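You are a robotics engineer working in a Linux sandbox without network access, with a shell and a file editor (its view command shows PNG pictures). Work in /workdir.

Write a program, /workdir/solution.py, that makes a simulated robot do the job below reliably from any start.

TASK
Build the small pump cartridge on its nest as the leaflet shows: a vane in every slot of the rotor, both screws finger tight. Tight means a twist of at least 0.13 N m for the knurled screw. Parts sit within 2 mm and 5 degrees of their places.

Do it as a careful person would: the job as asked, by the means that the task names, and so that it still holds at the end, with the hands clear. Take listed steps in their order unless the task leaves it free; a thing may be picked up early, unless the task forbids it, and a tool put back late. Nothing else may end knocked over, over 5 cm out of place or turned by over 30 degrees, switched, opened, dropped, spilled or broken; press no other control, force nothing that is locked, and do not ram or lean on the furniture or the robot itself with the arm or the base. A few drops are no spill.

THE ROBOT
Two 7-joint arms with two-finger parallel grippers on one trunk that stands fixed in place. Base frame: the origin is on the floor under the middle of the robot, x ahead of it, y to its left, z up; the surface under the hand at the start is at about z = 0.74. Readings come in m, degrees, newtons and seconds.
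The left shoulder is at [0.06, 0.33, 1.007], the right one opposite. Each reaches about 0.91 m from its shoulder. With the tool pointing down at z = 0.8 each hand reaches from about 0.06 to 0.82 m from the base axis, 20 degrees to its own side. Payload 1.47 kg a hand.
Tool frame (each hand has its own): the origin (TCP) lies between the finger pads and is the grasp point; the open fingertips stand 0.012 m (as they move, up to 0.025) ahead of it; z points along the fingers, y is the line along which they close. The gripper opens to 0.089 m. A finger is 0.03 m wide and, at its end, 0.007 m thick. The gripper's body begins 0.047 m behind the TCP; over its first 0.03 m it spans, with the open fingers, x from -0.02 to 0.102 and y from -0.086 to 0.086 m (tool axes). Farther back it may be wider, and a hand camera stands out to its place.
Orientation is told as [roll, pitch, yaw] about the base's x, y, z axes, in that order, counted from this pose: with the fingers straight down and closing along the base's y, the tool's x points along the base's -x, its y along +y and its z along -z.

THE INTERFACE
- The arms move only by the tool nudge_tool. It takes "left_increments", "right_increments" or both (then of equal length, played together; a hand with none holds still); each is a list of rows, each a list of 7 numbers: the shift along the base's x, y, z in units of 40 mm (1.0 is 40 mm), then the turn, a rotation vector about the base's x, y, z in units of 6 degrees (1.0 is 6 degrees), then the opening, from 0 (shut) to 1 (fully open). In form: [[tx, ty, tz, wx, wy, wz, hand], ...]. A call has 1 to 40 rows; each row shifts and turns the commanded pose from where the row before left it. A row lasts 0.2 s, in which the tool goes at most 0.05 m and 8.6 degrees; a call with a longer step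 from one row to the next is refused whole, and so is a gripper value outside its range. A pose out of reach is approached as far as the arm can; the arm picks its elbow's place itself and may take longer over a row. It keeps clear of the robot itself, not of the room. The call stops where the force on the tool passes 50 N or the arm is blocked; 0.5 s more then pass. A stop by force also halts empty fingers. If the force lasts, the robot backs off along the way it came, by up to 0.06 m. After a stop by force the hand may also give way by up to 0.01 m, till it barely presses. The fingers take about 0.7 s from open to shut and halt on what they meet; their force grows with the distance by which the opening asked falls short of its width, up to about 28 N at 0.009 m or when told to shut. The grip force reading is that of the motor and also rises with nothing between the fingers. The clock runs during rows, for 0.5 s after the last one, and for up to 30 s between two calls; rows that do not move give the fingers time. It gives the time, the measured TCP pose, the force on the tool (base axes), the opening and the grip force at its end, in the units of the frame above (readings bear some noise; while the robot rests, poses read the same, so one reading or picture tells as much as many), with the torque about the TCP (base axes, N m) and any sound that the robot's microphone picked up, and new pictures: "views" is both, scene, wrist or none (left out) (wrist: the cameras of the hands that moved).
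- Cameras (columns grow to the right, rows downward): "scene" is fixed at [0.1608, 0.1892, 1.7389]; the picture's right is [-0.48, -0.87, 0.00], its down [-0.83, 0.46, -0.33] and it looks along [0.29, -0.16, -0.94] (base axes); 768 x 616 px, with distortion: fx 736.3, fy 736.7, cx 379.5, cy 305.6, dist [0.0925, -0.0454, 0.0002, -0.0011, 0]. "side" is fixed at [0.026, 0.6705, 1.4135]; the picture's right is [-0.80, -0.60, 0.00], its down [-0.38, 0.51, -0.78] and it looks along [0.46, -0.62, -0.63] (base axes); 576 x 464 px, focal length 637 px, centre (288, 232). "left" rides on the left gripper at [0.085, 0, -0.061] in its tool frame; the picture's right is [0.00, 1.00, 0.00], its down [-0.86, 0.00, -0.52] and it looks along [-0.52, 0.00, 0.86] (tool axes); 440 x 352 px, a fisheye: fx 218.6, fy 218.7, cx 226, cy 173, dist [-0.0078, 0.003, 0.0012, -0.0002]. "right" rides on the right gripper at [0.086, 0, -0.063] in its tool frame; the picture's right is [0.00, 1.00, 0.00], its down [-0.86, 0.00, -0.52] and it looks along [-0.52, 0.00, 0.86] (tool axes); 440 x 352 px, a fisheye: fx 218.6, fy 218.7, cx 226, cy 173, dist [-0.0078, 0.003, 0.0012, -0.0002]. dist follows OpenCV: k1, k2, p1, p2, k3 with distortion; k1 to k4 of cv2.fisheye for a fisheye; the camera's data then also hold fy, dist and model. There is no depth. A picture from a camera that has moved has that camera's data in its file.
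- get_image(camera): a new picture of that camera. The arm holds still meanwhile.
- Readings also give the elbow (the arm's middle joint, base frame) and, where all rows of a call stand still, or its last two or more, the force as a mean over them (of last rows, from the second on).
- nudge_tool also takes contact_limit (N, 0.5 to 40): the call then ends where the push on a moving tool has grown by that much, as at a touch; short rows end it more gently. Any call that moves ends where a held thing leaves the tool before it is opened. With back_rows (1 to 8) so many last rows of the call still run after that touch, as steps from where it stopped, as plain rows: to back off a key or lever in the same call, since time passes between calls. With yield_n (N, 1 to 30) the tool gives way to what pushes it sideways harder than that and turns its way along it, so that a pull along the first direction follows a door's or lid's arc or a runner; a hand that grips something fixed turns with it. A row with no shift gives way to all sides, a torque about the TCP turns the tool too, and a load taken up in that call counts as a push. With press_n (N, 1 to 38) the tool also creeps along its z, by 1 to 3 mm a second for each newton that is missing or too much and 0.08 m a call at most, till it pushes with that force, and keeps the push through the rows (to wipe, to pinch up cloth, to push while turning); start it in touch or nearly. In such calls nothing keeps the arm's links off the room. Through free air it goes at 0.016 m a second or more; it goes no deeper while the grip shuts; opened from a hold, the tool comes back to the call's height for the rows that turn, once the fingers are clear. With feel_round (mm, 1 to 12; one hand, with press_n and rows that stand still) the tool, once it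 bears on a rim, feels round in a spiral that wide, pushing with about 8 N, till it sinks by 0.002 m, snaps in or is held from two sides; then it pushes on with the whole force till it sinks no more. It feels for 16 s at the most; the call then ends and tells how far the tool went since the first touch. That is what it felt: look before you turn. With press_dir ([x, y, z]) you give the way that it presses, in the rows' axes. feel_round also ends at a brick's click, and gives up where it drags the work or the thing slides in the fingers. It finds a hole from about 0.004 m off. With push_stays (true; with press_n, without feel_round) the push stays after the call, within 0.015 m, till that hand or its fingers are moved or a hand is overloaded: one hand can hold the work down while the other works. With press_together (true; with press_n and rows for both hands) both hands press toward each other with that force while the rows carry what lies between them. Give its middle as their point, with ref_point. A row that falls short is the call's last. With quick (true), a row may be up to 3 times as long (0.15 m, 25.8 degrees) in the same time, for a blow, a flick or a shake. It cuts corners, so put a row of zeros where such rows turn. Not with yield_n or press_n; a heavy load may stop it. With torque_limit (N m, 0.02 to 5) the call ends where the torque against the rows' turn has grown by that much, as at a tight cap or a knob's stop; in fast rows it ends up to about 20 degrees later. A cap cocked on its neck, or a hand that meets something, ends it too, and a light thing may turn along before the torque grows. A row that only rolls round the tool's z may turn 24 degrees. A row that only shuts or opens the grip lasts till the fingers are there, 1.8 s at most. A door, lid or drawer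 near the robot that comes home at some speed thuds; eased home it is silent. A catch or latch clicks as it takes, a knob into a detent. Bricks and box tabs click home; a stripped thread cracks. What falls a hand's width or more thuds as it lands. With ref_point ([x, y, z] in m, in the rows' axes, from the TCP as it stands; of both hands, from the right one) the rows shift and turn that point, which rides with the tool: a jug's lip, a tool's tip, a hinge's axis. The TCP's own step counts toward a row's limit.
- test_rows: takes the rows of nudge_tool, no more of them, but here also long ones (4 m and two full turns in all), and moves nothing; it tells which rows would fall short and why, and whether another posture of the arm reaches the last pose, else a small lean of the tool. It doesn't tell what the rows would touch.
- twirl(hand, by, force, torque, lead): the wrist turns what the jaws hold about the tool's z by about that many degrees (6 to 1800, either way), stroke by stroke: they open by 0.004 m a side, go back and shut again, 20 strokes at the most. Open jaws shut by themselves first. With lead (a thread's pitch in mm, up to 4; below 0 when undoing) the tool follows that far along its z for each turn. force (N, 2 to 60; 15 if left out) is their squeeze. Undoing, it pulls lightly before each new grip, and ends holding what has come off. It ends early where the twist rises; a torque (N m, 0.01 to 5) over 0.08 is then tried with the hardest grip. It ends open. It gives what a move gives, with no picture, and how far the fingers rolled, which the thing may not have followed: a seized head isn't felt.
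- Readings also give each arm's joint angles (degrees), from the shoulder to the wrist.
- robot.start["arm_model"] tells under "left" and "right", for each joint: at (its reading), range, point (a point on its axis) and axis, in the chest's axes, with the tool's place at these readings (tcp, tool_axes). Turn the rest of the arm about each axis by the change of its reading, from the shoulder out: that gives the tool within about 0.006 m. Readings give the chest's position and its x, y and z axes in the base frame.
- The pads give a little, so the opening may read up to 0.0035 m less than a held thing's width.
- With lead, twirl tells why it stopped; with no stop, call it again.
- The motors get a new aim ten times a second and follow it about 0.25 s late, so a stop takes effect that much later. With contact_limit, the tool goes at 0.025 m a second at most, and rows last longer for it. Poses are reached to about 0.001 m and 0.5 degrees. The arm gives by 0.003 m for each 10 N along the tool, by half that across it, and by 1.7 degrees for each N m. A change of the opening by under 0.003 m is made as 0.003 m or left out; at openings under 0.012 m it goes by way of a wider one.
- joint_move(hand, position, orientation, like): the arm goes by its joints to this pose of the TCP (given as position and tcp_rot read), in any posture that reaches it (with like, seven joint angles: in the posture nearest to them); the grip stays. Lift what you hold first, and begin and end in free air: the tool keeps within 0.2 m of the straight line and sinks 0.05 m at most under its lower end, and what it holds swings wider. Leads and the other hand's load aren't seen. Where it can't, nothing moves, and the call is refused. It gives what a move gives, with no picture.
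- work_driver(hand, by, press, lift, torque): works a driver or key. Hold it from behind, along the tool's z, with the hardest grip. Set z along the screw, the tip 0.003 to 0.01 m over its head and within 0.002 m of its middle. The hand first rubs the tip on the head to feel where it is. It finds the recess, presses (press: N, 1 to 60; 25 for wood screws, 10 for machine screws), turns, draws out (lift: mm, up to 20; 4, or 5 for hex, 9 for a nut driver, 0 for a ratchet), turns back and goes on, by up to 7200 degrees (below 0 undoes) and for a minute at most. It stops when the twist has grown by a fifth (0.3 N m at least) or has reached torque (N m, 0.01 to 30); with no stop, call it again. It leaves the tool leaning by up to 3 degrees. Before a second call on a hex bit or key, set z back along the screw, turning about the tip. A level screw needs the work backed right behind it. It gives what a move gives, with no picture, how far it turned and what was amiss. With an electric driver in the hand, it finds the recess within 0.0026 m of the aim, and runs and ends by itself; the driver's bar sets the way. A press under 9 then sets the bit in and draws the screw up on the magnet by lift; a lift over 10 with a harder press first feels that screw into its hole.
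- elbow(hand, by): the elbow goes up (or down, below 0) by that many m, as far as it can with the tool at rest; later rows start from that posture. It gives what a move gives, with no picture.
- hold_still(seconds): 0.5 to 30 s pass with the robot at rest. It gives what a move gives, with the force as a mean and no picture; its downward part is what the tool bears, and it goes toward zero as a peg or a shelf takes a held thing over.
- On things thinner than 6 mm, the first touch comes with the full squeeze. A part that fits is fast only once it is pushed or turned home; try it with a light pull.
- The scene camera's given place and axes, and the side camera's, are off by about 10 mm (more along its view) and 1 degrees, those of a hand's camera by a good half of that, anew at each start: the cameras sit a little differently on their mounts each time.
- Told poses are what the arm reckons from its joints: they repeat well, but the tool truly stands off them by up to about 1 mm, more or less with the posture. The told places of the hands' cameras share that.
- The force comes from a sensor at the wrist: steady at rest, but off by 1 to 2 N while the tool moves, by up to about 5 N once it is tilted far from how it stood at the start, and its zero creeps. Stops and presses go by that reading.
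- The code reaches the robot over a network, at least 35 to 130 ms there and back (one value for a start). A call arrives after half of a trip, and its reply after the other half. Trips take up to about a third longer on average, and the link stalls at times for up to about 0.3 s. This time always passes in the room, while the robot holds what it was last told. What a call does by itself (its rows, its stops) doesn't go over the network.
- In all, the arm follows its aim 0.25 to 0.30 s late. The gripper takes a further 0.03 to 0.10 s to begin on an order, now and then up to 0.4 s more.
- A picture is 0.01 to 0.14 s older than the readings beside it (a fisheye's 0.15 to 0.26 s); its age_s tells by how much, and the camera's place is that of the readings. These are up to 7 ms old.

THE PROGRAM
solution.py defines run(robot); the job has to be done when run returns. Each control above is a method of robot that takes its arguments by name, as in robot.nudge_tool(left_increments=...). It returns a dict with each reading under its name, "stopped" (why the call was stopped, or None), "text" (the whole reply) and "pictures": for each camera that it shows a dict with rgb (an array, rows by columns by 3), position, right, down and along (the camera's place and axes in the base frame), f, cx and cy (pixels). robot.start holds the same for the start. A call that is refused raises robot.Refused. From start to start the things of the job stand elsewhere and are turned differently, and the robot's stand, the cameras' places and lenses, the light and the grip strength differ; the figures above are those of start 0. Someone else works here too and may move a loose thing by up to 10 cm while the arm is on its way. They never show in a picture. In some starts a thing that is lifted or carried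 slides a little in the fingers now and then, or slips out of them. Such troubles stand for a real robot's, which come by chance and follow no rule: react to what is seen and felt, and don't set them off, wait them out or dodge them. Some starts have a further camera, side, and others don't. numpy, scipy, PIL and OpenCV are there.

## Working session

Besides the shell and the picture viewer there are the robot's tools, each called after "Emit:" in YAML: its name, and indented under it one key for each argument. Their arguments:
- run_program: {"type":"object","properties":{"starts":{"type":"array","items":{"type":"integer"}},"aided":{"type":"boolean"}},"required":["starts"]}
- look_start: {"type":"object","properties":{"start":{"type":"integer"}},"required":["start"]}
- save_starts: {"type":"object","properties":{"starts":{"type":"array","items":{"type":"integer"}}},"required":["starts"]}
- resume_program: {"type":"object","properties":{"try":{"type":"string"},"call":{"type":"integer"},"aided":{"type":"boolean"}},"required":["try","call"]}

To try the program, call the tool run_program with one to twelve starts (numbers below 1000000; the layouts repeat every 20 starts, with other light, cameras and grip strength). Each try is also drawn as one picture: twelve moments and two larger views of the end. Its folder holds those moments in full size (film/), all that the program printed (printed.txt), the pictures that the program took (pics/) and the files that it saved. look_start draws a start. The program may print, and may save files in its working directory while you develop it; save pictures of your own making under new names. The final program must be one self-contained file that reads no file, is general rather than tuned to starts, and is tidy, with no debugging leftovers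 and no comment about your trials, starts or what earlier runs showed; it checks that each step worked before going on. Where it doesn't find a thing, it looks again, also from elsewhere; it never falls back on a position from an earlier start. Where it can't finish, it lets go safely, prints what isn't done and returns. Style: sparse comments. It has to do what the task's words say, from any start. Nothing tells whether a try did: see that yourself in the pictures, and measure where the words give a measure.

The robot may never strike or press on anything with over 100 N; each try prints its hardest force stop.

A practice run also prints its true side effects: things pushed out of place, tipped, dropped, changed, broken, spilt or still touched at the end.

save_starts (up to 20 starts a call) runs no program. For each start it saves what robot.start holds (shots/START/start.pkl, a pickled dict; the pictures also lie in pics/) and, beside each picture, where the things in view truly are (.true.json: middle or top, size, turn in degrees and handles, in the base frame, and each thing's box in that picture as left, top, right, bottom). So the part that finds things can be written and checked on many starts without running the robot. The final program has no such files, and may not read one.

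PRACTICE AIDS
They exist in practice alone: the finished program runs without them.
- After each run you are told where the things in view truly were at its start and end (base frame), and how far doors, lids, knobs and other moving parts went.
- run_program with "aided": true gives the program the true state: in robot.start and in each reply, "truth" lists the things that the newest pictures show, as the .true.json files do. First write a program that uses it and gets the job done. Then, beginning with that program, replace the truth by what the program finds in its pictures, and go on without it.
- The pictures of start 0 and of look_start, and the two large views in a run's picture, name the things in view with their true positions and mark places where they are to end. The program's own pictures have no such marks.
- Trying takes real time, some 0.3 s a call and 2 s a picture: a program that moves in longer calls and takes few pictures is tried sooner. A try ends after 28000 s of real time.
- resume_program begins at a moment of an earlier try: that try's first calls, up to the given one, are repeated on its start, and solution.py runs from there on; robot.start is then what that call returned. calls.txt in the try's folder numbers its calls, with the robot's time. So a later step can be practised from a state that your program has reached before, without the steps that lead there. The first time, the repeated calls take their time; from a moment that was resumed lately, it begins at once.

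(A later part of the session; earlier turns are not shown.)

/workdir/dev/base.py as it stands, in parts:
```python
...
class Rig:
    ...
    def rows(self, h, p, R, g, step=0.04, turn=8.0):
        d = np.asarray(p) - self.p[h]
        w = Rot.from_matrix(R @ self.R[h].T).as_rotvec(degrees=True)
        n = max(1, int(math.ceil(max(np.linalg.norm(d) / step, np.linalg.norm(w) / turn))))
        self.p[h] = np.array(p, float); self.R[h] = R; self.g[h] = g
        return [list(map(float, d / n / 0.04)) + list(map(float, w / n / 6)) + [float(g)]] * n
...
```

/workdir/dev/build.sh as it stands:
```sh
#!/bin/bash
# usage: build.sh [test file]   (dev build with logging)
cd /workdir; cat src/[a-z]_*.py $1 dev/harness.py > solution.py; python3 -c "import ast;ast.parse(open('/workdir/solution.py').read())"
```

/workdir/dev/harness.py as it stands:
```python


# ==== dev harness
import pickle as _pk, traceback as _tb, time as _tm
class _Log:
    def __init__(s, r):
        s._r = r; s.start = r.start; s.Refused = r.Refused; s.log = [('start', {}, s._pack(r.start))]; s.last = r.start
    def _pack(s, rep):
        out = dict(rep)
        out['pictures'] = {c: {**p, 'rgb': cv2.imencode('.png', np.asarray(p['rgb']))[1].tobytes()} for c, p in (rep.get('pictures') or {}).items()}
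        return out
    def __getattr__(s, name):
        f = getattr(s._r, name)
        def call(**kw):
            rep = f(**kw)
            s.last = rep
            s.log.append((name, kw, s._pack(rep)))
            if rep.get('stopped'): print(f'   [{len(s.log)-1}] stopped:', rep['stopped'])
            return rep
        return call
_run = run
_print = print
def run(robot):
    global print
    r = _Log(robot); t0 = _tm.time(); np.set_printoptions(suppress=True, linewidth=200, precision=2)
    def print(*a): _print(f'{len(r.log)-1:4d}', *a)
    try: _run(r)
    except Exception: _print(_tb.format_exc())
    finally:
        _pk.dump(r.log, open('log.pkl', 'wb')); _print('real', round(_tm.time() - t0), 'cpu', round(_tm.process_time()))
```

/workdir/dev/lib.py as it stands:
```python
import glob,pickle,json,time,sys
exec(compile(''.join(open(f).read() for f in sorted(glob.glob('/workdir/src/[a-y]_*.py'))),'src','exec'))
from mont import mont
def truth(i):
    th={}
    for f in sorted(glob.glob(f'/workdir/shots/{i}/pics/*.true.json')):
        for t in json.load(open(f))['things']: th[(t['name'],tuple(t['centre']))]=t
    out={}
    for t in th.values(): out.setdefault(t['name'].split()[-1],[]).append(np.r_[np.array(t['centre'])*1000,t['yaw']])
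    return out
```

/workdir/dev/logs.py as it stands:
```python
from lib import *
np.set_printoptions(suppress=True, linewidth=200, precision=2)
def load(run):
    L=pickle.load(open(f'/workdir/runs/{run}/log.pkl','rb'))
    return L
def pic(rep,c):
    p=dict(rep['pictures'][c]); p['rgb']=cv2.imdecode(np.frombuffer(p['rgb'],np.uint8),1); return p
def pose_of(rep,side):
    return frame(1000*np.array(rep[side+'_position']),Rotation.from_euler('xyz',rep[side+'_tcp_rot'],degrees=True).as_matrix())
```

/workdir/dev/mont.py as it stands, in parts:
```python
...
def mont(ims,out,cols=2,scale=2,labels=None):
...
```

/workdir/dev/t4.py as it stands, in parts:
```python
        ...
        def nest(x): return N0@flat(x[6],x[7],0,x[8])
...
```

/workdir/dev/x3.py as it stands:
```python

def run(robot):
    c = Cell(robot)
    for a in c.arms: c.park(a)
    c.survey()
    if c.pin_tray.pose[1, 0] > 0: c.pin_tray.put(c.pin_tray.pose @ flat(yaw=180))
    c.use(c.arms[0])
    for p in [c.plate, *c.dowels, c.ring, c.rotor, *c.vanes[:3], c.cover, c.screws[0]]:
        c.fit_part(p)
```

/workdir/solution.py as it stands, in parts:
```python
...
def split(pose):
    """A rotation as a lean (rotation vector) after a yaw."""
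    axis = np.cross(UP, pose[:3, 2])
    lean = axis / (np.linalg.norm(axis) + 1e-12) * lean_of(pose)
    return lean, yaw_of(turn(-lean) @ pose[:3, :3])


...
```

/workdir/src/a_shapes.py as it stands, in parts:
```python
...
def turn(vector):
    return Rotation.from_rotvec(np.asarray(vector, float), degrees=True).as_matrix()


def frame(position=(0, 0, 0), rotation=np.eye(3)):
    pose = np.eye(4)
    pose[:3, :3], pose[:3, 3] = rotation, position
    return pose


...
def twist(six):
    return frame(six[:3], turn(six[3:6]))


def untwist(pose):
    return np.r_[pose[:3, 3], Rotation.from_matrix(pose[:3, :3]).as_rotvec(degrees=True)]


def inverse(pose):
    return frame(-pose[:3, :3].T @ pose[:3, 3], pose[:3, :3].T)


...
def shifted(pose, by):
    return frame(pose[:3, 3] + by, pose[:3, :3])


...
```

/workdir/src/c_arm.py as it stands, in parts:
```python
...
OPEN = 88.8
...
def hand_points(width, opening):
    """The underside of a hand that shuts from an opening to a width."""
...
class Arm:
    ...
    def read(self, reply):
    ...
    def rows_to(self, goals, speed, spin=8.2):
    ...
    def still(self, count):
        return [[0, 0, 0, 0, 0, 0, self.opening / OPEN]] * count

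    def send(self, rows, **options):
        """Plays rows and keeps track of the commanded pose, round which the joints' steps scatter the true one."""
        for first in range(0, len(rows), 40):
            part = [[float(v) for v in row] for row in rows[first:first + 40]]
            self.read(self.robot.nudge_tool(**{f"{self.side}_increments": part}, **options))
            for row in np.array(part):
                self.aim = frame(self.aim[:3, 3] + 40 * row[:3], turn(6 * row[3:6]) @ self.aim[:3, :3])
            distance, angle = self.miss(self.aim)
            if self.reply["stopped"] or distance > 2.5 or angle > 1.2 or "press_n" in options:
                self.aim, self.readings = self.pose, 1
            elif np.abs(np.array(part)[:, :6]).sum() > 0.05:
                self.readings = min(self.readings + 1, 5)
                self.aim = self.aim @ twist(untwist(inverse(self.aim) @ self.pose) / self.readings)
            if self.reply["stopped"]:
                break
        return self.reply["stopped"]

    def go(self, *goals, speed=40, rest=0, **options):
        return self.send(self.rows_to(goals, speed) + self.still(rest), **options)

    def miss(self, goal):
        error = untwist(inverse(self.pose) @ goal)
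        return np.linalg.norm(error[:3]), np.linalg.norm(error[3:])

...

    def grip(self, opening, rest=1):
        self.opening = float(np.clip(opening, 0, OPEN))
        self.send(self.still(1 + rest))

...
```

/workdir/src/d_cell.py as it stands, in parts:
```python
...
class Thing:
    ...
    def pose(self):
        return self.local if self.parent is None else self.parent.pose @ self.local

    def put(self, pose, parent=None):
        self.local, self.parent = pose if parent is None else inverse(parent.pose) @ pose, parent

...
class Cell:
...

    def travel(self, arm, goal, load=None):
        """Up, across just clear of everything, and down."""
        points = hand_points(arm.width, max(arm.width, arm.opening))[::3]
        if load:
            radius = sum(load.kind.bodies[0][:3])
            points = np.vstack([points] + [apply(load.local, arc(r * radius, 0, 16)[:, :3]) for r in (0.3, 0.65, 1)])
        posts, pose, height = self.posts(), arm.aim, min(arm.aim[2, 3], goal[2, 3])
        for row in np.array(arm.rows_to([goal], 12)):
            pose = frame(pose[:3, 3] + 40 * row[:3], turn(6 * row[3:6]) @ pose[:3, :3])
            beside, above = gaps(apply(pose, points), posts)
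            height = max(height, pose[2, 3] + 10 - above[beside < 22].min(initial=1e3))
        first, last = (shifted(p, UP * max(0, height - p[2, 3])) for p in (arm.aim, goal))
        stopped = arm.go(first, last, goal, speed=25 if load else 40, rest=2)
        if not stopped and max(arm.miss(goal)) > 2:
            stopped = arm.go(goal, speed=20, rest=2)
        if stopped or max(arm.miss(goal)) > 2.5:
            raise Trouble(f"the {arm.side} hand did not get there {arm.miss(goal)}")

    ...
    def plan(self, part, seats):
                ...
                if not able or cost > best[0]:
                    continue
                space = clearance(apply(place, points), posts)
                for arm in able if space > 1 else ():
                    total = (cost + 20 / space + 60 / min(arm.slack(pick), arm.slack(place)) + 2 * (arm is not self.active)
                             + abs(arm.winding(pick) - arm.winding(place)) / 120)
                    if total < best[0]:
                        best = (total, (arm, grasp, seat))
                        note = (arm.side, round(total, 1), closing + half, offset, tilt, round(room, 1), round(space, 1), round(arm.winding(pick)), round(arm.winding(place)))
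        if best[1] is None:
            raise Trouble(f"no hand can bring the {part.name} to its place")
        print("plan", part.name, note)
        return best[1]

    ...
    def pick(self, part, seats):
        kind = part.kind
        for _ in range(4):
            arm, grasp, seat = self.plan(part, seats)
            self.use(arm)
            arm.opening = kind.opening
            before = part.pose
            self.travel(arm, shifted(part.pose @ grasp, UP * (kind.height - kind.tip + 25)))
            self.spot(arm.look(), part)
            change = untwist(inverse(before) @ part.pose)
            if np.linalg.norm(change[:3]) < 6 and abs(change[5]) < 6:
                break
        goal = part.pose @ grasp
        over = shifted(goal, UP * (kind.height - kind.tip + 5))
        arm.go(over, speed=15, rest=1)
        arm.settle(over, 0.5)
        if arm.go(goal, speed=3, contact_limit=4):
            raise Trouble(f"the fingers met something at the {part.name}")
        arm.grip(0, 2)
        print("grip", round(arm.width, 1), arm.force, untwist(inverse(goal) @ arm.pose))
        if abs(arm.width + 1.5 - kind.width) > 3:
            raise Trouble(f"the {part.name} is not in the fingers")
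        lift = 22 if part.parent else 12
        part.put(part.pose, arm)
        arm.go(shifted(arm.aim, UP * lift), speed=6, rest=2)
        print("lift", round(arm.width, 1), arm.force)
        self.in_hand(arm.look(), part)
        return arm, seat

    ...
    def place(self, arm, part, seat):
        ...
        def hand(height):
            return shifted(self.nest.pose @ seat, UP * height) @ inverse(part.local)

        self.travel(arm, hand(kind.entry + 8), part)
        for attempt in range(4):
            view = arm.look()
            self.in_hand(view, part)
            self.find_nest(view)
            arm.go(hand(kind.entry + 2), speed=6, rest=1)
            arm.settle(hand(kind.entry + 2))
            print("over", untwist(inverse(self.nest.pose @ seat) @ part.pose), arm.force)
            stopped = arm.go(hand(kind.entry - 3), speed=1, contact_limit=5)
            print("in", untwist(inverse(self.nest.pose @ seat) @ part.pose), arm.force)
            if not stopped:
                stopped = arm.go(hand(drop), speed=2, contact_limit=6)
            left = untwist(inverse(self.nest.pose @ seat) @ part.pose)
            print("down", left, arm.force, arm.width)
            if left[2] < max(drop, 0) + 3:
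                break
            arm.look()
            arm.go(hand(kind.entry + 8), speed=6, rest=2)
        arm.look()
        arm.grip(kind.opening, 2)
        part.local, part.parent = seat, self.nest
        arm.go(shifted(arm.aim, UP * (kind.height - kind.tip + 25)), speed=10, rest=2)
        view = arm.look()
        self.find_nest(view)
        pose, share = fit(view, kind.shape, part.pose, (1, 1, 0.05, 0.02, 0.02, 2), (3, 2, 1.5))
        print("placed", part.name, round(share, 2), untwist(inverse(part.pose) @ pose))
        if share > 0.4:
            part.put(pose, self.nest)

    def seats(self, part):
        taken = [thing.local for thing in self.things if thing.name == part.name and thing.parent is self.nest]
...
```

Emit:
run_program:
  starts: [0]
  aided: true

```text
start 0: the program ran to its end; ended at 102 s after 44 calls; force stops 1, the hardest at 59 N; side effects: none; picture: runs/006_start0/film.png
truly, at the start (base frame, m): outlet plate middle [0.439, 0.147, 0.75], turned -46.0 degrees; small cam ring middle [0.578, 0.389, 0.752], turned 142.0 degrees; slotted rotor middle [0.582, -0.06, 0.752], turned 71.0 degrees; small vane middle [0.412, -0.025, 0.757], turned -28.0 degrees; small vane middle [0.396, -0.055, 0.757], turned -28.0 degrees; small vane middle [0.38, -0.085, 0.757], turned -28.0 degrees; small vane middle [0.364, -0.115, 0.757], turned -28.0 degrees; small vane middle [0.348, -0.145, 0.757], turned -28.0 degrees; small vane middle [0.447, -0.044, 0.757], turned -28.0 degrees; small vane middle [0.431, -0.074, 0.757], turned -28.0 degrees; small vane middle [0.415, -0.104, 0.757], turned -28.0 degrees; small vane middle [0.399, -0.134, 0.757], turned -28.0 degrees; small vane middle [0.383, -0.164, 0.757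], turned -28.0 degrees; inlet cover middle [0.587, 0.235, 0.753], turned -130.0 degrees; short dowel middle [0.531, -0.146, 0.771], turned -76.0 degrees; short dowel middle [0.541, -0.185, 0.771], turned -76.0 degrees
truly, at the end (base frame, m): outlet plate middle [0.5, 0.051, 0.77], turned -90.0 degrees; small cam ring middle [0.578, 0.389, 0.752], turned 142.0 degrees; slotted rotor middle [0.582, -0.06, 0.752], turned 71.0 degrees; small vane middle [0.412, -0.025, 0.757], turned -28.0 degrees; small vane middle [0.396, -0.055, 0.757], turned -28.0 degrees; small vane middle [0.38, -0.085, 0.757], turned -28.0 degrees; small vane middle [0.364, -0.115, 0.757], turned -28.0 degrees; small vane middle [0.348, -0.145, 0.757], turned -28.0 degrees; small vane middle [0.447, -0.044, 0.757], turned -28.0 degrees; small vane middle [0.431, -0.074, 0.757], turned -28.0 degrees; small vane middle [0.415, -0.104, 0.757], turned -28.0 degrees; small vane middle [0.399, -0.134, 0.757], turned -28.0 degrees; small vane middle [0.383, -0.164, 0.757], turned -28.0 degrees; inlet cover middle [0.587, 0.235, 0.753], turned -130.0 degrees; short dowel middle [0.531, -0.146, 0.771], turned -76.0 degrees; short dowel middle [0.541, -0.185, 0.771], turned -76.0 degrees
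 0.    0.   -1.38]
  23 grip 84.0 [-0.7  0.3  0.6] [-0.49  0.09  0.01  0.1  -0.   -0.22]
  24 lift 84.0 [-0.2  0.  -5.2]
  25 held plate 0.78 [-0.41  0.23 -0.1   0.2  -0.07 -0.13] [   0.96   -0.13  -25.9    -0.06   -0.42 -149.91]
  27 held plate 0.79 [ 0.01 -0.05 -0.06 -0.05 -0.18  0.12] [   0.93   -0.09  -25.97   -0.31   -0.42 -149.79]
  27 nest 0.86 [ 0.81  0.14  0.    0.   -0.   -0.05]
  28 over [-0.23 -0.32 47.03 -0.14  0.04  0.3 ] [-0.2 -0.1 -5.1]
  29 in [ 0.2  -0.67 42.03 -0.05 -0.01 -0.2 ] [ 0.1 -0.1 -4.8]
  30    [30] stopped: stopped in row 12 (left hand): the force on the tool changed by as much as was asked; the commanded pose now lies on the row's line, as far along as the tool got
  30 down [-0.3  -0.17 23.73 -0.05 -0.01 -0.2 ] [-0.3 -1.9 -5.8] 84.0
  33 held plate 0.79 [-0.18  0.11  0.06  0.4   0.89 -0.13] [   1.15   -0.1   -25.91    1.     -0.64 -149.92]
  33 nest 0.82 [-0.08  0.01  0.    0.   -0.   -0.04]
  37 over [-0.26 -0.18 47.67 -0.12 -0.12  0.11] [-0.1 -0.1 -5. ]
  38 in [ 0.34 -0.38 42.37 -0.12 -0.12  0.11] [ 0.1 -0.1 -5.1]
  39    [39] stopped: stopped in row 24 (left hand): the force on the tool changed by as much as was asked; the commanded pose now lies on the row's line, as far along as the tool got
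  39 down [-0.39  0.04  0.47  0.14 -0.27  0.12] [ 0.6 -1.6 -4.1] 84.0
  43 nest 0.79 [ 0.1  -0.14  0.    0.   -0.    0.08]
  43 placed plate 0.69 [-0.55  0.13  0.01  0.    0.    0.08]
  43 plan dowel ('left', np.float64(5.0), 180, 0, 0, np.float64(20.0), np.float64(11.9), 150, 125)
  44    [44] stopped: stopped in row 7 (left hand): the force on the tool passed its limit at 59 N (the readings are from after the stop); the commanded pose is now the measured one
Traceback (most recent call last):
  File "solution.py", line 872, in run
    try: _run(r)
         ~~~~^^^
  File "solution.py", line 845, in run
    c.fit_part(p)
    ~~~~~~~~~~^^^
  File "solution.py", line 835, in fit_part
    arm, seat = self.pick(part, self.seats(part))
                ~~~~~~~~~^^^^^^^^^^^^^^^^^^^^^^^^
  File "solution.py", line 746, in pick
    self.travel(arm, shifted(part.pose @ grasp, UP * (kind.height - kind.tip + 25)))
    ~~~~~~~~~~~^^^^^^^^^^^^^^^^^^^^^^^^^^^^^^^^^^^^^^^^^^^^^^^^^^^^^^^^^^^^^^^^^^^^^
  File "solution.py", line 627, in travel
    raise Trouble(f"the {arm.side} hand did not get there {arm.miss(goal)}")
<run_path>.Trouble: the left hand did not get there (np.float64(186.6189530501081), np.float64(107.5216799937051))

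real 78 cpu 19
```

```bash
cd /workdir; cat runs/006_start0/printed.txt | head -22; cat > dev/sheet.py <<'E'
from logs import *
# usage: sheet.py run out cols scale [crop x0 y0 x1 y1] calls...
run,out,cols,scale=sys.argv[1:5]; rest=sys.argv[5:]; box=None
if rest and rest[0]=='crop': box=list(map(int,rest[1:5])); rest=rest[5:]
L=load(run); calls=[]
for a in rest:
    if '-' in a: lo,hi=map(int,a.split('-')); calls+=[i for i in range(lo,min(hi+1,len(L)))]
    else: calls.append(int(a))
ims=[];lab=[]
for i in calls:
    for c in L[i][2]['pictures']:
        a=np.ascontiguousarray(pic(L[i][2],c)['rgb'][...,::-1])
        if box and c in('left','right'): a=a[box[1]:box[3],box[0]:box[2]]
        elif c=='scene': a=cv2.resize(a,(440,352),interpolation=cv2.INTER_AREA)
        ims.append(a);lab.append(f'{i} {c}')
mont(ims,out,int(cols),float(scale),lab)
E
python3 dev/sheet.py 006_start0 v/a.png 3 1.45 19-44; wc -l solution.py
```

```text
   3 [('nest', 0.69, [495.0, 43.0], 88), ('plate', 0.71, [434.0, 139.0], 136), ('ring', 0.73, [567.0, 379.0], 145), ('rotor', 0.7, [576.0, -64.0], 0), ('cover', 0.7, [578.0, 227.0], 48), ('vane tray', 0.98, [395.0, -100.0], 153), ('pin tray', 0.89, [542.0, -208.0], 105)]
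  17 mount [ -2.06   1.98 -16.63  -0.56   0.09  -0.7 ] nest [499.66  50.61  90.06] 0.82 [0.12 0.14 0.04 0.02 0.02 0.02]
  17 plan plate ('left', np.float64(5.4), 150, 0, 0, np.float64(20.0), np.float64(7.2), 312, 272)
  19 spot plate 0.72 0.85 [ 0.5  -0.2  -0.    0.    0.   -1.38]
  23 grip 84.0 [-0.7  0.3  0.6] [-0.49  0.09  0.01  0.1  -0.   -0.22]
  24 lift 84.0 [-0.2  0.  -5.2]
  25 held plate 0.78 [-0.41  0.23 -0.1   0.2  -0.07 -0.13] [   0.96   -0.13  -25.9    -0.06   -0.42 -149.91]
  27 held plate 0.79 [ 0.01 -0.05 -0.06 -0.05 -0.18  0.12] [   0.93   -0.09  -25.97   -0.31   -0.42 -149.79]
  27 nest 0.86 [ 0.81  0.14  0.    0.   -0.   -0.05]
  28 over [-0.23 -0.32 47.03 -0.14  0.04  0.3 ] [-0.2 -0.1 -5.1]
  29 in [ 0.2  -0.67 42.03 -0.05 -0.01 -0.2 ] [ 0.1 -0.1 -4.8]
  30    [30] stopped: stopped in row 12 (left hand): the force on the tool changed by as much as was asked; the commanded pose now lies on the row's line, as far along as the tool got
  30 down [-0.3  -0.17 23.73 -0.05 -0.01 -0.2 ] [-0.3 -1.9 -5.8] 84.0
  33 held plate 0.79 [-0.18  0.11  0.06  0.4   0.89 -0.13] [   1.15   -0.1   -25.91    1.     -0.64 -149.92]
  33 nest 0.82 [-0.08  0.01  0.    0.   -0.   -0.04]
  37 over [-0.26 -0.18 47.67 -0.12 -0.12  0.11] [-0.1 -0.1 -5. ]
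  38 in [ 0.34 -0.38 42.37 -0.12 -0.12  0.11] [ 0.1 -0.1 -5.1]
  39    [39] stopped: stopped in row 24 (left hand): the force on the tool changed by as much as was asked; the commanded pose now lies on the row's line, as far along as the tool got
  39 down [-0.39  0.04  0.47  0.14 -0.27  0.12] [ 0.6 -1.6 -4.1] 84.0
  43 nest 0.79 [ 0.1  -0.14  0.    0.   -0.    0.08]
  43 placed plate 0.69 [-0.55  0.13  0.01  0.    0.    0.08]
  43 plan dowel ('left', np.float64(5.0), 180, 0, 0, np.float64(20.0), np.float64(11.9), 150, 125)
875 solution.py
```

View /workdir/v/a.png

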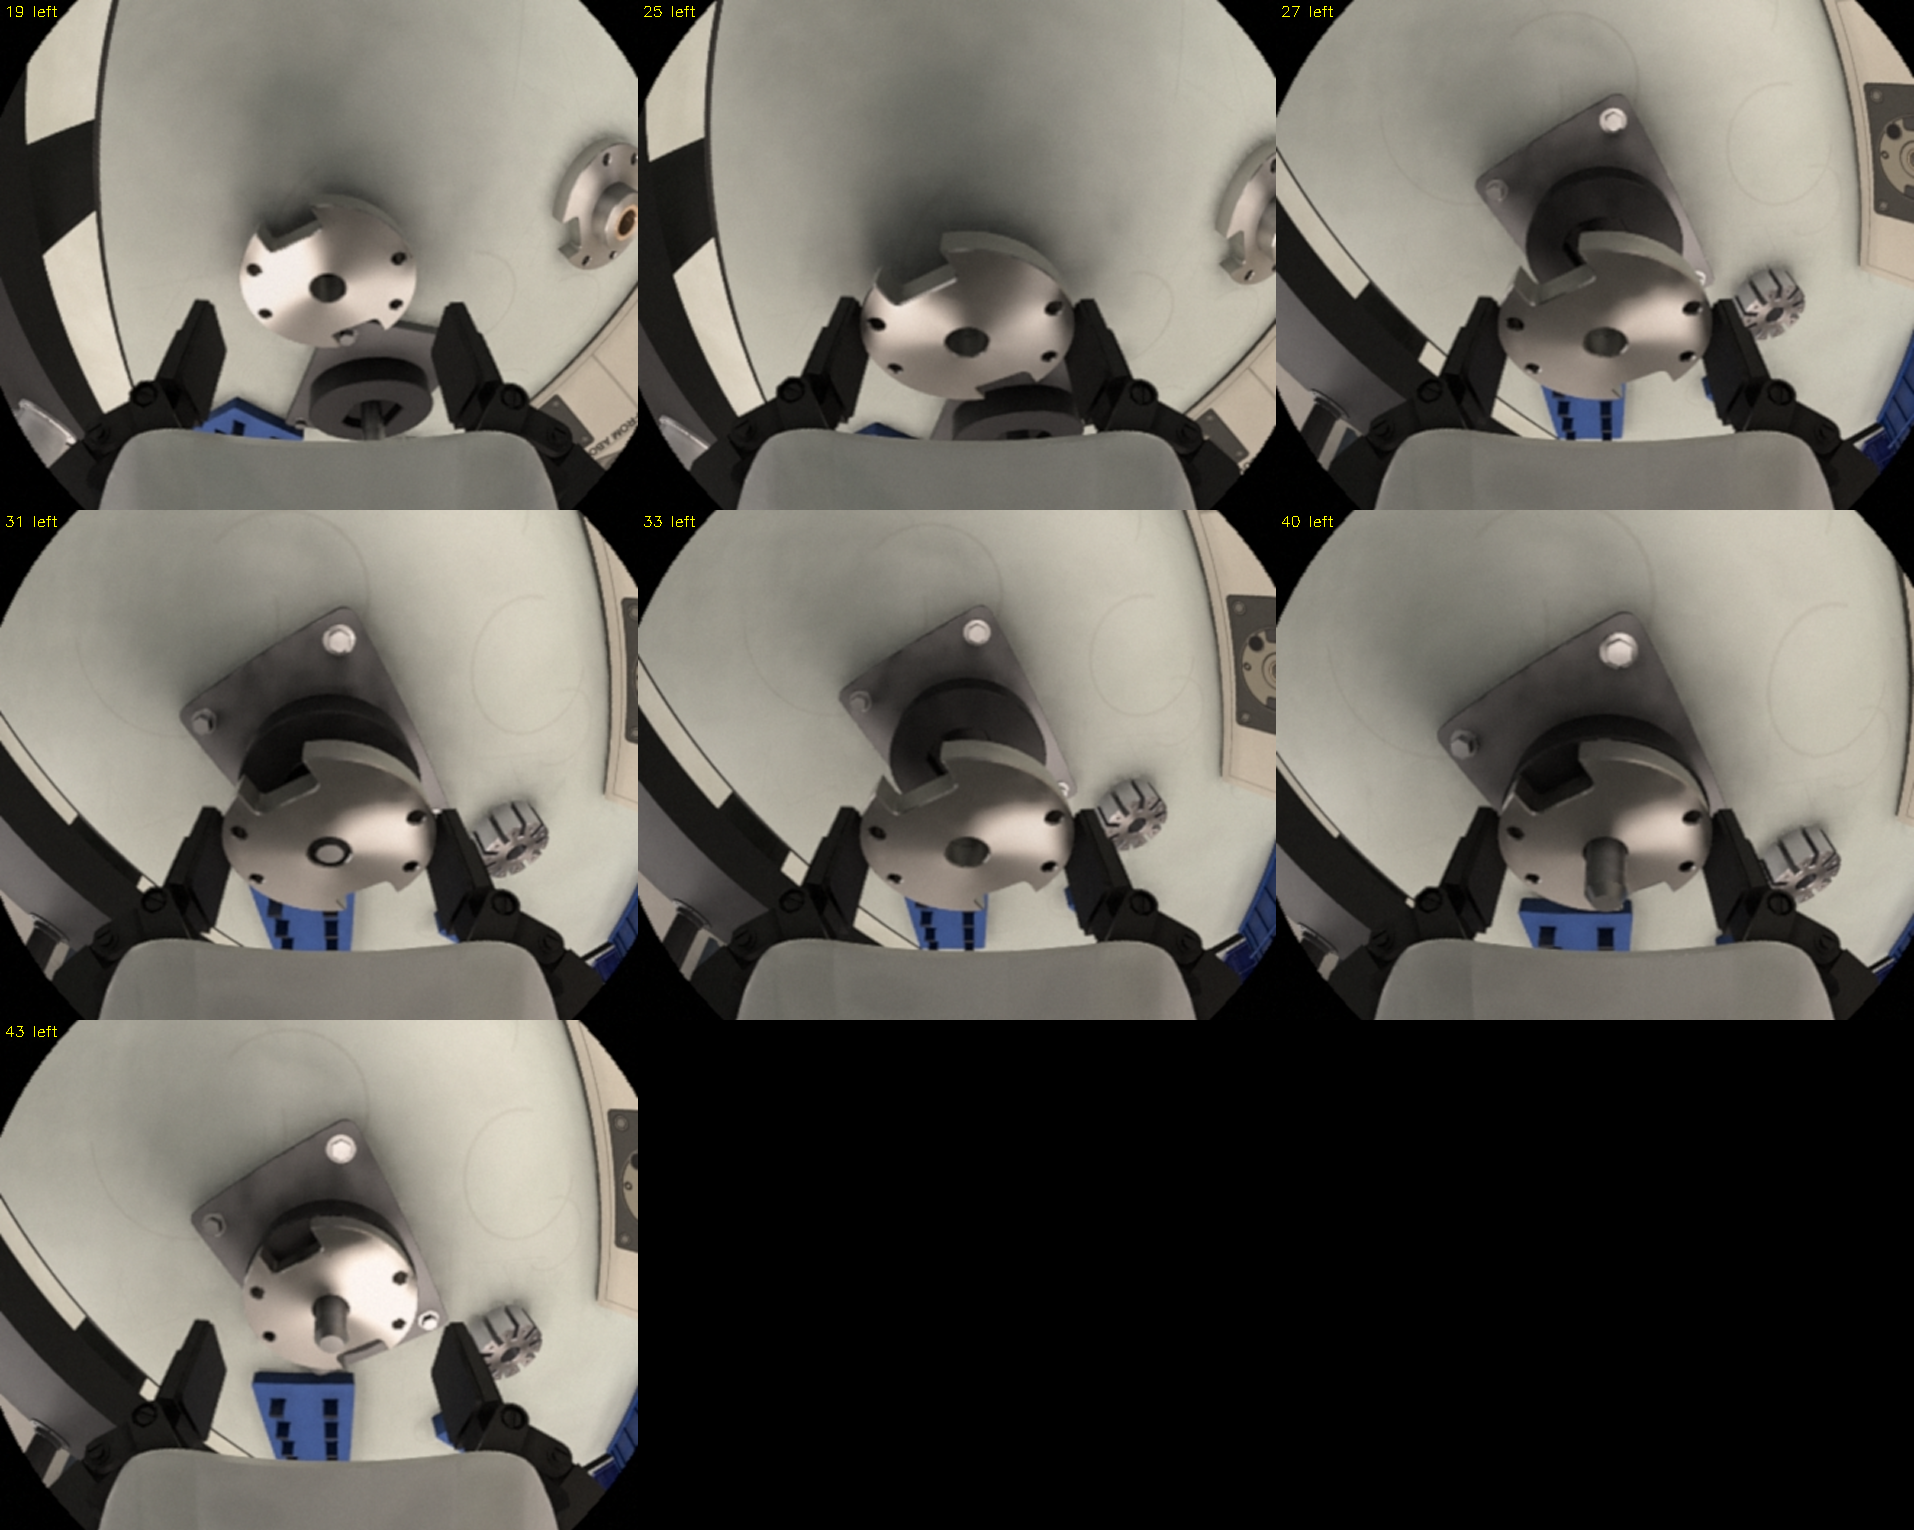

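```bash
cd /workdir; python3 - <<'E'
p='src/c_arm.py'; s=open(p).read()
a=s.index('    def send'); b=s.index('    def go(')
s=s[:a]+'''    def send(self, rows, **options):
        """Plays rows and keeps track of the commanded pose, round which the joints' steps scatter the true one."""
        for first in range(0, len(rows), 40):
            part = np.array(rows[first:first + 40], float)
            self.read(self.robot.nudge_tool(**{f"{self.side}_increments": part.tolist()}, **options))
            stopped, path = self.reply["stopped"], [self.aim]
            for row in np.repeat(part / 10, 10, axis=0):
                path.append(frame(path[-1][:3, 3] + 40 * row[:3], turn(6 * row[3:6]) @ path[-1][:3, :3]))
            self.aim = min(path, key=lambda pose: sum(self.miss(pose))) if stopped else path[-1]
            distance, angle = self.miss(self.aim)
            if distance > 2.5 and "contact_limit" not in options or angle > 1.5 or "measured" in (stopped or ""):
                self.aim, self.readings = self.pose, 1
            elif np.abs(part[:, :6]).sum() > 0.05 and not options:
                self.readings = min(self.readings + 1, 5)
                self.aim = self.aim @ twist(untwist(inverse(self.aim) @ self.pose) / self.readings)
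            if stopped:
                return stopped

'''+s[b:]
s=s.replace('''    def grip(self''','''    def push(self, goal, speed=2, limit=6):
        """Goes down to a goal, giving way sideways, until it is there or gets no farther."""
        rest, stalls = self.force, 0
        while stalls < 2:
            height = self.pose[2, 3]
            if not self.go(goal, speed=speed, contact_limit=limit):
                return True
            print("   push", (self.pose[:3, 3] - goal[:3, 3]), self.force - rest, self.torque)
            goal = shifted(goal, 0.12 * (self.force - rest) * (1, 1, 0))
            stalls = stalls + 1 if height - self.pose[2, 3] < 0.6 else 0
            if self.pose[2, 3] - goal[2, 3] < 3:
                break
        return False

    def grip(self''')
open(p,'w').write(s)
p='src/d_cell.py'; s=open(p).read()
s=s.replace('''    def travel(self, arm, goal, load=None):
        """Up, across just clear of everything, and down."""
        points = hand_points(arm.width, max(arm.width, arm.opening))[::3]
''','''    def travel(self, arm, goal, load=None, opening=None):
        """Up, across just clear of everything, and down."""
        points = hand_points(*sorted((arm.width, opening or arm.width)))[::3]
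''')
s=s.replace('''        stopped = arm.go(first, last, goal, speed=25 if load else 40, rest=2)
''','''        rows = arm.rows_to([first, last, goal], 25 if load else 40)
        if opening:
            for row in rows[len(arm.rows_to([first], 40)):]:
                row[6] = opening / OPEN
            arm.opening = opening
        stopped = arm.send(rows + arm.still(2))
''')
s=s.replace('''            arm.opening = kind.opening
            before''','''            before''').replace('UP * (kind.height - kind.tip + 25)))\n            self.spot','UP * (kind.height - kind.tip + 25)), opening=kind.opening)\n            self.spot')
s=s.replace('''            stopped = arm.go(hand(kind.entry - 3), speed=1, contact_limit=5)
            print("in", untwist(inverse(self.nest.pose @ seat) @ part.pose), arm.force)
            if not stopped:
                stopped = arm.go(hand(drop), speed=2, contact_limit=6)
''','''            entered = arm.push(hand(kind.entry - 5), 1, 5)
            print("in", untwist(inverse(self.nest.pose @ seat) @ part.pose), arm.force)
            if entered:
                arm.push(hand(drop), 2, 7)
''')
s=s.replace('''note = (arm.side, round(total, 1), closing + half, offset, tilt, round(room, 1), round(space, 1),''','''note = (arm.side, round(float(total), 1), closing + half, offset, tilt, round(float(room), 1), round(float(space), 1),''')
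s=s.replace('''        if share > 0.4:
            part.put(pose, self.nest)
''','''        if share > 0.4:
            part.put(pose, self.nest)
        print("truth", told_truth(self.robot, part.pose))
''')
open(p,'w').write(s)
p='dev/harness.py'; s=open(p).read()
s=s.replace('_run = run','''def told_truth(r, pose):
    ts = [t for t in (r.last.get('truth') or []) if np.hypot(*(1000 * np.array(t['centre'][:2]) - pose[:2, 3])) < 8]
    return [(t['name'].split()[-1], t['centre'], t['yaw'], t['tilt'], t['foot_top_z']) for t in ts]
_run = run''')
open(p,'w').write(s)
E
dev/build.sh dev/x3.py
```

```text
(no output)
```

Emit:
run_program:
  starts: [0]
  aided: true

```text
start 0: the program ran to its end; ended at 315 s after 179 calls; force stops 0; side effects: none; picture: runs/007_start0/film.png
truly, at the start (base frame, m): outlet plate middle [0.439, 0.147, 0.75], turned -46.0 degrees; small cam ring middle [0.578, 0.389, 0.752], turned 142.0 degrees; slotted rotor middle [0.582, -0.06, 0.752], turned 71.0 degrees; small vane middle [0.412, -0.025, 0.757], turned -28.0 degrees; small vane middle [0.396, -0.055, 0.757], turned -28.0 degrees; small vane middle [0.38, -0.085, 0.757], turned -28.0 degrees; small vane middle [0.364, -0.115, 0.757], turned -28.0 degrees; small vane middle [0.348, -0.145, 0.757], turned -28.0 degrees; small vane middle [0.447, -0.044, 0.757], turned -28.0 degrees; small vane middle [0.431, -0.074, 0.757], turned -28.0 degrees; small vane middle [0.415, -0.104, 0.757], turned -28.0 degrees; small vane middle [0.399, -0.134, 0.757], turned -28.0 degrees; small vane middle [0.383, -0.164, 0.757], turned -28.0 degrees; inlet cover middle [0.587, 0.235, 0.753], turned -130.0 degrees; short dowel middle [0.531, -0.146, 0.771],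 turned -76.0 degrees; short dowel middle [0.541, -0.185, 0.771], turned -76.0 degrees
truly, at the end (base frame, m): outlet plate middle [0.5, 0.05, 0.77], turned -92.0 degrees; small cam ring middle [0.66, 0.421, 0.752], turned 145.0 degrees; slotted rotor middle [0.582, -0.06, 0.752], turned 71.0 degrees; small vane middle [0.412, -0.025, 0.757], turned -28.0 degrees; small vane middle [0.396, -0.055, 0.757], turned -28.0 degrees; small vane middle [0.38, -0.085, 0.757], turned -28.0 degrees; small vane middle [0.364, -0.115, 0.757], turned -28.0 degrees; small vane middle [0.348, -0.145, 0.757], turned -28.0 degrees; small vane middle [0.447, -0.044, 0.757], turned -28.0 degrees; small vane middle [0.431, -0.074, 0.757], turned -28.0 degrees; small vane middle [0.415, -0.104, 0.757], turned -28.0 degrees; small vane middle [0.399, -0.134, 0.757], turned -28.0 degrees; small vane middle [0.383, -0.164, 0.757], turned -28.0 degrees; inlet cover middle [0.587, 0.235, 0.753], turned -130.0 degrees; short dowel middle [0.465, 0.051, 0.797], turned -83.0 degrees; short dowel middle [0.535, 0.049, 0.797], turned -104.0 degrees
n the tool changed by as much as was asked; the commanded pose now lies on the row's line, as far along as the tool got
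 161    push [0.62 0.59 5.78] [ 0.1 -0.2  0. ] [0.01 0.04 0.  ]
 162    [162] stopped: stopped in row 4 (right hand): the force on the tool changed by as much as was asked; the commanded pose now lies on the row's line, as far along as the tool got
 162    push [0.5  0.82 5.78] [0.1 0.  0. ] [0.05 0.02 0.  ]
 162 down [-0.65  0.38  3.28 -0.1  -0.1  -0.18] [0.1 0.5 0.6] 6.0
 165 held dowel 0.67 [ 0.98  0.26 -0.07  0.    0.23 -0.  ] [ -0.63   0.06 -59.77  -0.36   0.17 179.72]
 165 nest 0.85 [-1.01 -0.4   0.    0.    0.   -0.04]
 166 over [-0.19  0.08 13.87 -0.1  -0.1  -0.14] [-0.1  0.4  0.5]
 167 in [-0.7  -0.32  7.48 -0.1   0.1  -0.14] [-0.1  2.7  1. ]
 168    [168] stopped: stopped in row 6 (right hand): the force on the tool changed by as much as was asked; the commanded pose now lies on the row's line, as far along as the tool got
 168    push [0.28 0.49 6.07] [ 0.1 -1.3 -0.1] [-0.03  0.02  0.  ]
 169    [169] stopped: stopped in row 5 (right hand): the force on the tool changed by as much as was asked; the commanded pose now lies on the row's line, as far along as the tool got
 169    push [0.27 0.75 6.07] [-0.1 -1.7 -0.1] [-0.06  0.04  0.  ]
 170    [170] stopped: stopped in row 5 (right hand): the force on the tool changed by as much as was asked; the commanded pose now lies on the row's line, as far along as the tool got
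 170    push [0.18 0.95 5.97] [ 0.1 -1.6 -0.3] [-0.06  0.01 -0.01]
 170 down [-0.49  0.08  3.47 -0.1  -0.1  -0.14] [0.  1.1 0.7] 6.0
 176 nest 0.95 [ 0.88 -0.01  0.    0.    0.    0.09]
 176 placed dowel 0.61 [-0.69  0.62  0.   -0.   -0.    0.  ]
 176 truth [('dowel', [0.535, 0.049, 0.797], -104.0, 0, [0.771, 0.824])]
 176 plan ring ('left', 6.4, 260, 0, 0, 15.0, 15.0, 39, 23)
 179 spot ring 0.12 0.14 [-27.24 -18.85   0.     0.    -0.    -1.27]
Traceback (most recent call last):
  File "solution.py", line 895, in run
    try: _run(r)
         ~~~~^^^
  File "solution.py", line 865, in run
    c.fit_part(p)
    ~~~~~~~~~~^^^
  File "solution.py", line 855, in fit_part
    arm, seat = self.pick(part, self.seats(part))
                ~~~~~~~~~^^^^^^^^^^^^^^^^^^^^^^^^
  File "solution.py", line 766, in pick
    self.spot(arm.look(), part)
    ~~~~~~~~~^^^^^^^^^^^^^^^^^^
  File "solution.py", line 752, in spot
    raise Trouble(f"the {thing.name} is not there")
<run_path>.Trouble: the ring is not there

real 266 cpu 32
```

```bash
cd /workdir; grep -v "stopped:" runs/007_start0/printed.txt | cut -c1-190; python3 dev/sheet.py 007_start0 v/a.png 4 1.8 crop 100 100 350 320 40-179
```

```text
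   3 [('nest', 0.69, [495.0, 43.0], 88), ('plate', 0.71, [434.0, 139.0], 136), ('ring', 0.73, [567.0, 379.0], 145), ('rotor', 0.7, [576.0, -64.0], 0), ('cover', 0.7, [578.0, 227.0], 48), ('v
  17 mount [ -1.68   1.92 -16.64  -0.58   0.02  -0.6 ] nest [499.59  50.47  89.92] 0.82 [0.15 0.09 0.09 0.02 0.03 0.03]
  17 plan plate ('left', 5.4, 150, 0, 0, 20.0, 7.2, 312, 272)
  20 spot plate 0.76 0.89 [ 0.3  -0.53 -0.   -0.    0.   -1.55]
  27 grip 84.0 [-0.2  0.2  0.5] [-1.42  0.23 -0.59 -0.2   0.1  -0.05]
  28 lift 84.0 [ 0.   0.  -5.1]
  29 held plate 0.8 [-0.06 -0.24 -0.18  0.17 -0.19 -0.06] [   1.4     0.09  -25.38    0.01   -0.06 -150.  ]
  31 held plate 0.79 [ 0.15 -0.04  0.03 -0.07 -0.28 -0.03] [   1.25    0.05  -25.35   -0.39   -0.08 -150.04]
  31 nest 0.85 [ 0.97  0.03  0.    0.   -0.   -0.06]
  38 over [ 0.57  0.09 47.06  0.09  0.11  0.1 ] [ 0.  -0.2 -5.1]
  39 in [-0.07 -0.29 39.46  0.14  0.19  0.1 ] [ 0.2 -0.8 -4.8]
  40    push [-0.35 -0.38 18.75] [ 0.3 -3.3 -1.3] [ 0.01 -0.02 -0.01]
  41    push [-0.29 -0.08 16.65] [ 0.4 -3.3 -1.2] [ 0.    0.   -0.01]
  42    push [-0.14  0.31 12.65] [ 0.2 -3.1 -1.2] [-0.01 -0.01 -0.01]
  43    push [-0.16  0.88  5.85] [ 0.6 -2.5 -1.4] [ 0.   -0.02 -0.01]
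  44    push [0.17 1.08 2.95] [ 0.5 -1.2  1.1] [-0.04 -0.01 -0.03]
  44 down [-0.36 -0.19  0.46  0.35 -0.04  0.1 ] [ 0.7 -2.  -3.7] 84.0
  48 nest 0.77 [-0.04  0.01  0.    0.   -0.    0.02]
  48 placed plate 0.67 [-0.63  0.19  0.01  0.    0.    0.07]
  48 truth [('plate', [0.5, 0.051, 0.77], -90.0, 0, [0.759, 0.78])]
  48 plan dowel ('left', 5.0, 180, 0, 0, 20.0, 12.0, 150, 125)
  50 spot pin tray 0.75 0.99 [ 3.6  -3.05  0.   -0.   -0.   -1.49]
  50 spot dowel 0.5 [ 0.38  0.12 -0.   -0.    0.    0.  ]
  54 grip 6.0 [-0.1  0.2  0. ] [ 0.14 -0.27 -0.73 -0.1  -0.2  -0.31]
  55 lift 6.0 [-0.2 -0.2 -0.1]
  56 held dowel 0.75 [ 0.28  0.14 -0.02 -0.03  0.08 -0.  ] [  -0.63    0.23  -59.91   -0.19    0.21 -179.69]
  58 held dowel 1.0 [ 0.42  0.06 -0.02 -0.01  0.14  0.  ] [  -0.77    0.32  -59.92   -0.09    0.18 -179.69]
  58 nest 0.98 [-0.49  0.    0.    0.   -0.    0.05]
  60 over [ 0.32 -0.03 13.58  0.1  -0.   -0.  ] [-0.1  0.1  0.1]
  61    push [-0.13  0.08  3.58] [ 0.  -0.1 -0.2] [ 0.    0.02 -0.02]
  62 in [-0.28 -0.03  7.38  0.1  -0.   -0.  ] [-0.2  0.  -0.1]
  63    push [-0.23 -0.02  5.98] [0.1 0.1 0.4] [-0.01 -0.02 -0.01]
  64    push [-0.15 -0.23  5.98] [ 0.4 -0.1 -0.1] [-0.01  0.02 -0.01]
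  65    push [-0.29 -0.52  5.88] [ 0.1 -0.5  0. ] [-0.01  0.02 -0.01]
  65 down [ 0.52 -0.13  3.38  0.1  -0.   -0.  ] [-0.1 -0.5 -0.1] 6.0
  68 held dowel 1.0 [ 0.38  0.04 -0.02 -0.01  0.13  0.  ] [  -0.73    0.34  -59.92   -0.11    0.17 -179.69]
  68 nest 0.95 [ 0.01  0.12  0.    0.   -0.    0.03]
  69 over [-0.2  -0.01 14.18  0.1   0.1  -0.13] [-0.1  0.1 -0.1]
  70 in [-0.19  0.19  7.38  0.1  -0.   -0.03] [-0.2 -0.1 -0.3]
  71    push [ 0.08 -0.21  5.98] [-0.2  0.4  1.1] [-0.05 -0.02 -0.01]
  72    push [ 0.21 -0.46  5.98] [-0.2  0.   0.9] [-0.07  0.01 -0.01]
  73    push [ 0.13 -0.36  5.88] [-0.1 -0.3  0.8] [-0.02  0.   -0.01]
  73 down [ 0.31  0.19  3.38  0.1  -0.   -0.03] [-0.3 -0.4  0.5] 6.0
  76 held dowel 1.0 [ 0.34  0.04 -0.02 -0.01  0.12 -0.  ] [  -0.69    0.34  -59.91   -0.12    0.17 -179.69]
  76 nest 0.88 [-0.04 -0.03  0.    0.    0.   -0.08]
  77 over [-0.29 -0.04 13.78  0.1   0.1   0.05] [ 0.   0.1 -0.1]
  78 in [-0.18  0.06  7.08  0.1  -0.    0.05] [-0.2  0.2 -0.2]
  79    push [-0.04 -0.32  5.78] [-0.2 -0.2  0.6] [ 0.   -0.02 -0.01]
  80    push [-0.02 -0.39  5.78] [-0.2 -0.1  0.7] [ 0.01 -0.02 -0.01]
  81    push [ 0.   -0.58  5.68] [-0.4 -0.4  0.6] [-0.04 -0.01 -0.01]
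  81 down [ 0.62  0.06  3.18  0.1  -0.    0.05] [-0.6 -0.2  0.4] 6.0
  84 held dowel 1.0 [ 0.37  0.07 -0.02 -0.02  0.13  0.  ] [  -0.71    0.3   -59.91   -0.11    0.18 -179.69]
  84 nest 0.96 [-0.22 -0.03  0.    0.    0.    0.06]
  88 over [ 0.26  0.13 14.68  0.1  -0.   -0.01] [-0.1  0.3 -0.2]
  89    push [ 0.03 -0.16  3.48] [-0.1 -0.2  0. ] [-0.01 -0.03 -0.01]
  90 in [ 0.36  0.03  7.18  0.    0.1  -0.11] [-0.4  0.1 -0.1]
  91    push [ 0.23 -0.66  5.68] [ 0.2 -0.2 -0.1] [-0.03  0.   -0.01]
  92    push [ 0.6  -0.34  5.68] [ 0.1 -0.1  0.4] [-0.03 -0.01 -0.01]
  93    push [ 0.59 -0.43  5.58] [-0.1  0.1  0.5] [ 0.01  0.   -0.02]
  93 down [ 0.67  0.42  3.08 -0.2  -0.2  -0.11] [-0.5  0.2  0.4] 6.0
  99 nest 0.94 [ 0.62 -0.16  0.   -0.    0.    0.1 ]
  99 placed dowel 0.73 [-0.21 -0.08  0.    0.   -0.    0.  ]
  99 truth [('dowel', [0.465, 0.051, 0.797], -83.0, 0, [0.771, 0.824])]
  99 plan dowel ('right', 7.3, 180, 0, 0, 14.5, 11.6, 273, 309)
 114 mount [ 7.6  -0.44 -2.35 -0.4  -0.35  0.33] nest [499.94  49.84  89.93] 0.61 [0.14 0.09 0.16 0.02 0.02 0.01]
 116 spot pin tray 0.82 1.0 [ 0.33 -0.13 -0.    0.   -0.   -0.08]
 116 spot dowel 0.59 [-0.35 -0.01  0.    0.   -0.    0.  ]
 121 grip 6.0 [0.3 0.2 0.1] [-0.36 -0.43 -0.93  0.1  -0.    0.27]
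 122 lift 6.0 [0.8 0.3 0. ]
 123 held dowel 1.0 [ 0.59  0.14 -0.04  0.    0.13 -0.  ] [ -0.24   0.19 -59.75  -0.2    0.16 179.73]
 125 held dowel 1.0 [ 0.58  0.1  -0.04  0.    0.12 -0.  ] [ -0.22   0.23 -59.75  -0.19   0.16 179.73]
 125 nest 0.92 [ 0.32 -0.04  0.    0.    0.    0.02]
 131 over [ 0.29  0.28 13.88 -0.1  -0.1  -0.09] [0.2 0.3 0.2]
 132 in [-0.41 -0.12  7.48 -0.1  -0.1  -0.09] [0.  0.4 0.1]
 133    push [0.48 0.52 5.88] [ 0.1 -0.2  0.5] [0.02 0.04 0.  ]
 134    push [0.37 0.64 5.88] [0.  0.6 0.6] [-0.02  0.02  0.  ]
 135    push [0.47 0.57 5.88] [0.1 0.  0.8] [0.07 0.03 0.  ]
 135 down [-0.51  0.38  3.38 -0.1  -0.1  -0.09] [0.1 0.4 0.9] 6.0
 138 held dowel 0.67 [ 0.6   0.16 -0.05 -0.    0.13 -0.  ] [ -0.24   0.17 -59.75  -0.2    0.15 179.73]
 138 nest 0.94 [ 0.28  0.26  0.   -0.    0.    0.03]
 142 over [ 0.09  0.14 14.38 -0.1  -0.1  -0.12] [0.1 0.6 0.2]
 143    push [0.44 0.22 3.48] [ 0.  -0.3 -0.2] [-0.02  0.02 -0.01]
 144    push [0.54 0.25 3.48] [-0.2 -0.5 -0.1] [-0.01  0.01  0.  ]
 145 in [ 0.29  0.34  7.38 -0.1  -0.1  -0.12] [0.  0.2 0.6]
 146    push [0.44 0.02 5.98] [0.2 0.5 0.2] [-0.06  0.04 -0.01]
 147    push [0.51 0.16 5.98] [-0.1  0.3  0.5] [-0.04  0.05 -0.01]
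 148    push [0.53 0.32 5.98] [-0.3  0.5  0.3] [-0.05  0.03  0.  ]
 148 down [-0.31  0.44  3.48 -0.1  -0.1  -0.12] [-0.3  0.7  0.9] 6.0
 151 held dowel 1.0 [ 0.4   0.12 -0.03 -0.01  0.08 -0.  ] [ -0.04   0.2  -59.73  -0.13   0.14 179.73]
 151 nest 0.97 [-0.08  0.14  0.   -0.    0.    0.06]
 158 over [-0.35  0.28 14.98 -0.1  -0.1  -0.18] [0.4 0.5 0. ]
 159 in [-0.45  0.38  6.58 -0.1  -0.1  -0.18] [0.  0.5 0.6]
 160    push [0.58 0.66 5.88] [-0.3 -0.3  0.1] [-0.03  0.02  0.  ]
 161    push [0.62 0.59 5.78] [ 0.1 -0.2  0. ] [0.01 0.04 0.  ]
 162    push [0.5  0.82 5.78] [0.1 0.  0. ] [0.05 0.02 0.  ]
 162 down [-0.65  0.38  3.28 -0.1  -0.1  -0.18] [0.1 0.5 0.6] 6.0
 165 held dowel 0.67 [ 0.98  0.26 -0.07  0.    0.23 -0.  ] [ -0.63   0.06 -59.77  -0.36   0.17 179.72]
 165 nest 0.85 [-1.01 -0.4   0.    0.    0.   -0.04]
 166 over [-0.19  0.08 13.87 -0.1  -0.1  -0.14] [-0.1  0.4  0.5]
 167 in [-0.7  -0.32  7.48 -0.1   0.1  -0.14] [-0.1  2.7  1. ]
 168    push [0.28 0.49 6.07] [ 0.1 -1.3 -0.1] [-0.03  0.02  0.  ]
 169    push [0.27 0.75 6.07] [-0.1 -1.7 -0.1] [-0.06  0.04  0.  ]
 170    push [0.18 0.95 5.97] [ 0.1 -1.6 -0.3] [-0.06  0.01 -0.01]
 170 down [-0.49  0.08  3.47 -0.1  -0.1  -0.14] [0.  1.1 0.7] 6.0
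 176 nest 0.95 [ 0.88 -0.01  0.    0.    0.    0.09]
 176 placed dowel 0.61 [-0.69  0.62  0.   -0.   -0.    0.  ]
 176 truth [('dowel', [0.535, 0.049, 0.797], -104.0, 0, [0.771, 0.824])]
 176 plan ring ('left', 6.4, 260, 0, 0, 15.0, 15.0, 39, 23)
 179 spot ring 0.12 0.14 [-27.24 -18.85   0.     0.    -0.    -1.27]
Traceback (most recent call last):
  File "solution.py", line 895, in run
    try: _run(r)
         ~~~~^^^
  File "solution.py", line 865, in run
    c.fit_part(p)
    ~~~~~~~~~~^^^
  File "solution.py", line 855, in fit_part
    arm, seat = self.pick(part, self.seats(part))
                ~~~~~~~~~^^^^^^^^^^^^^^^^^^^^^^^^
  File "solution.py", line 766, in pick
    self.spot(arm.look(), part)
    ~~~~~~~~~^^^^^^^^^^^^^^^^^^
  File "solution.py", line 752, in spot
    raise Trouble(f"the {thing.name} is not there")
<run_path>.Trouble: the ring is not there

real 266 cpu 32
```

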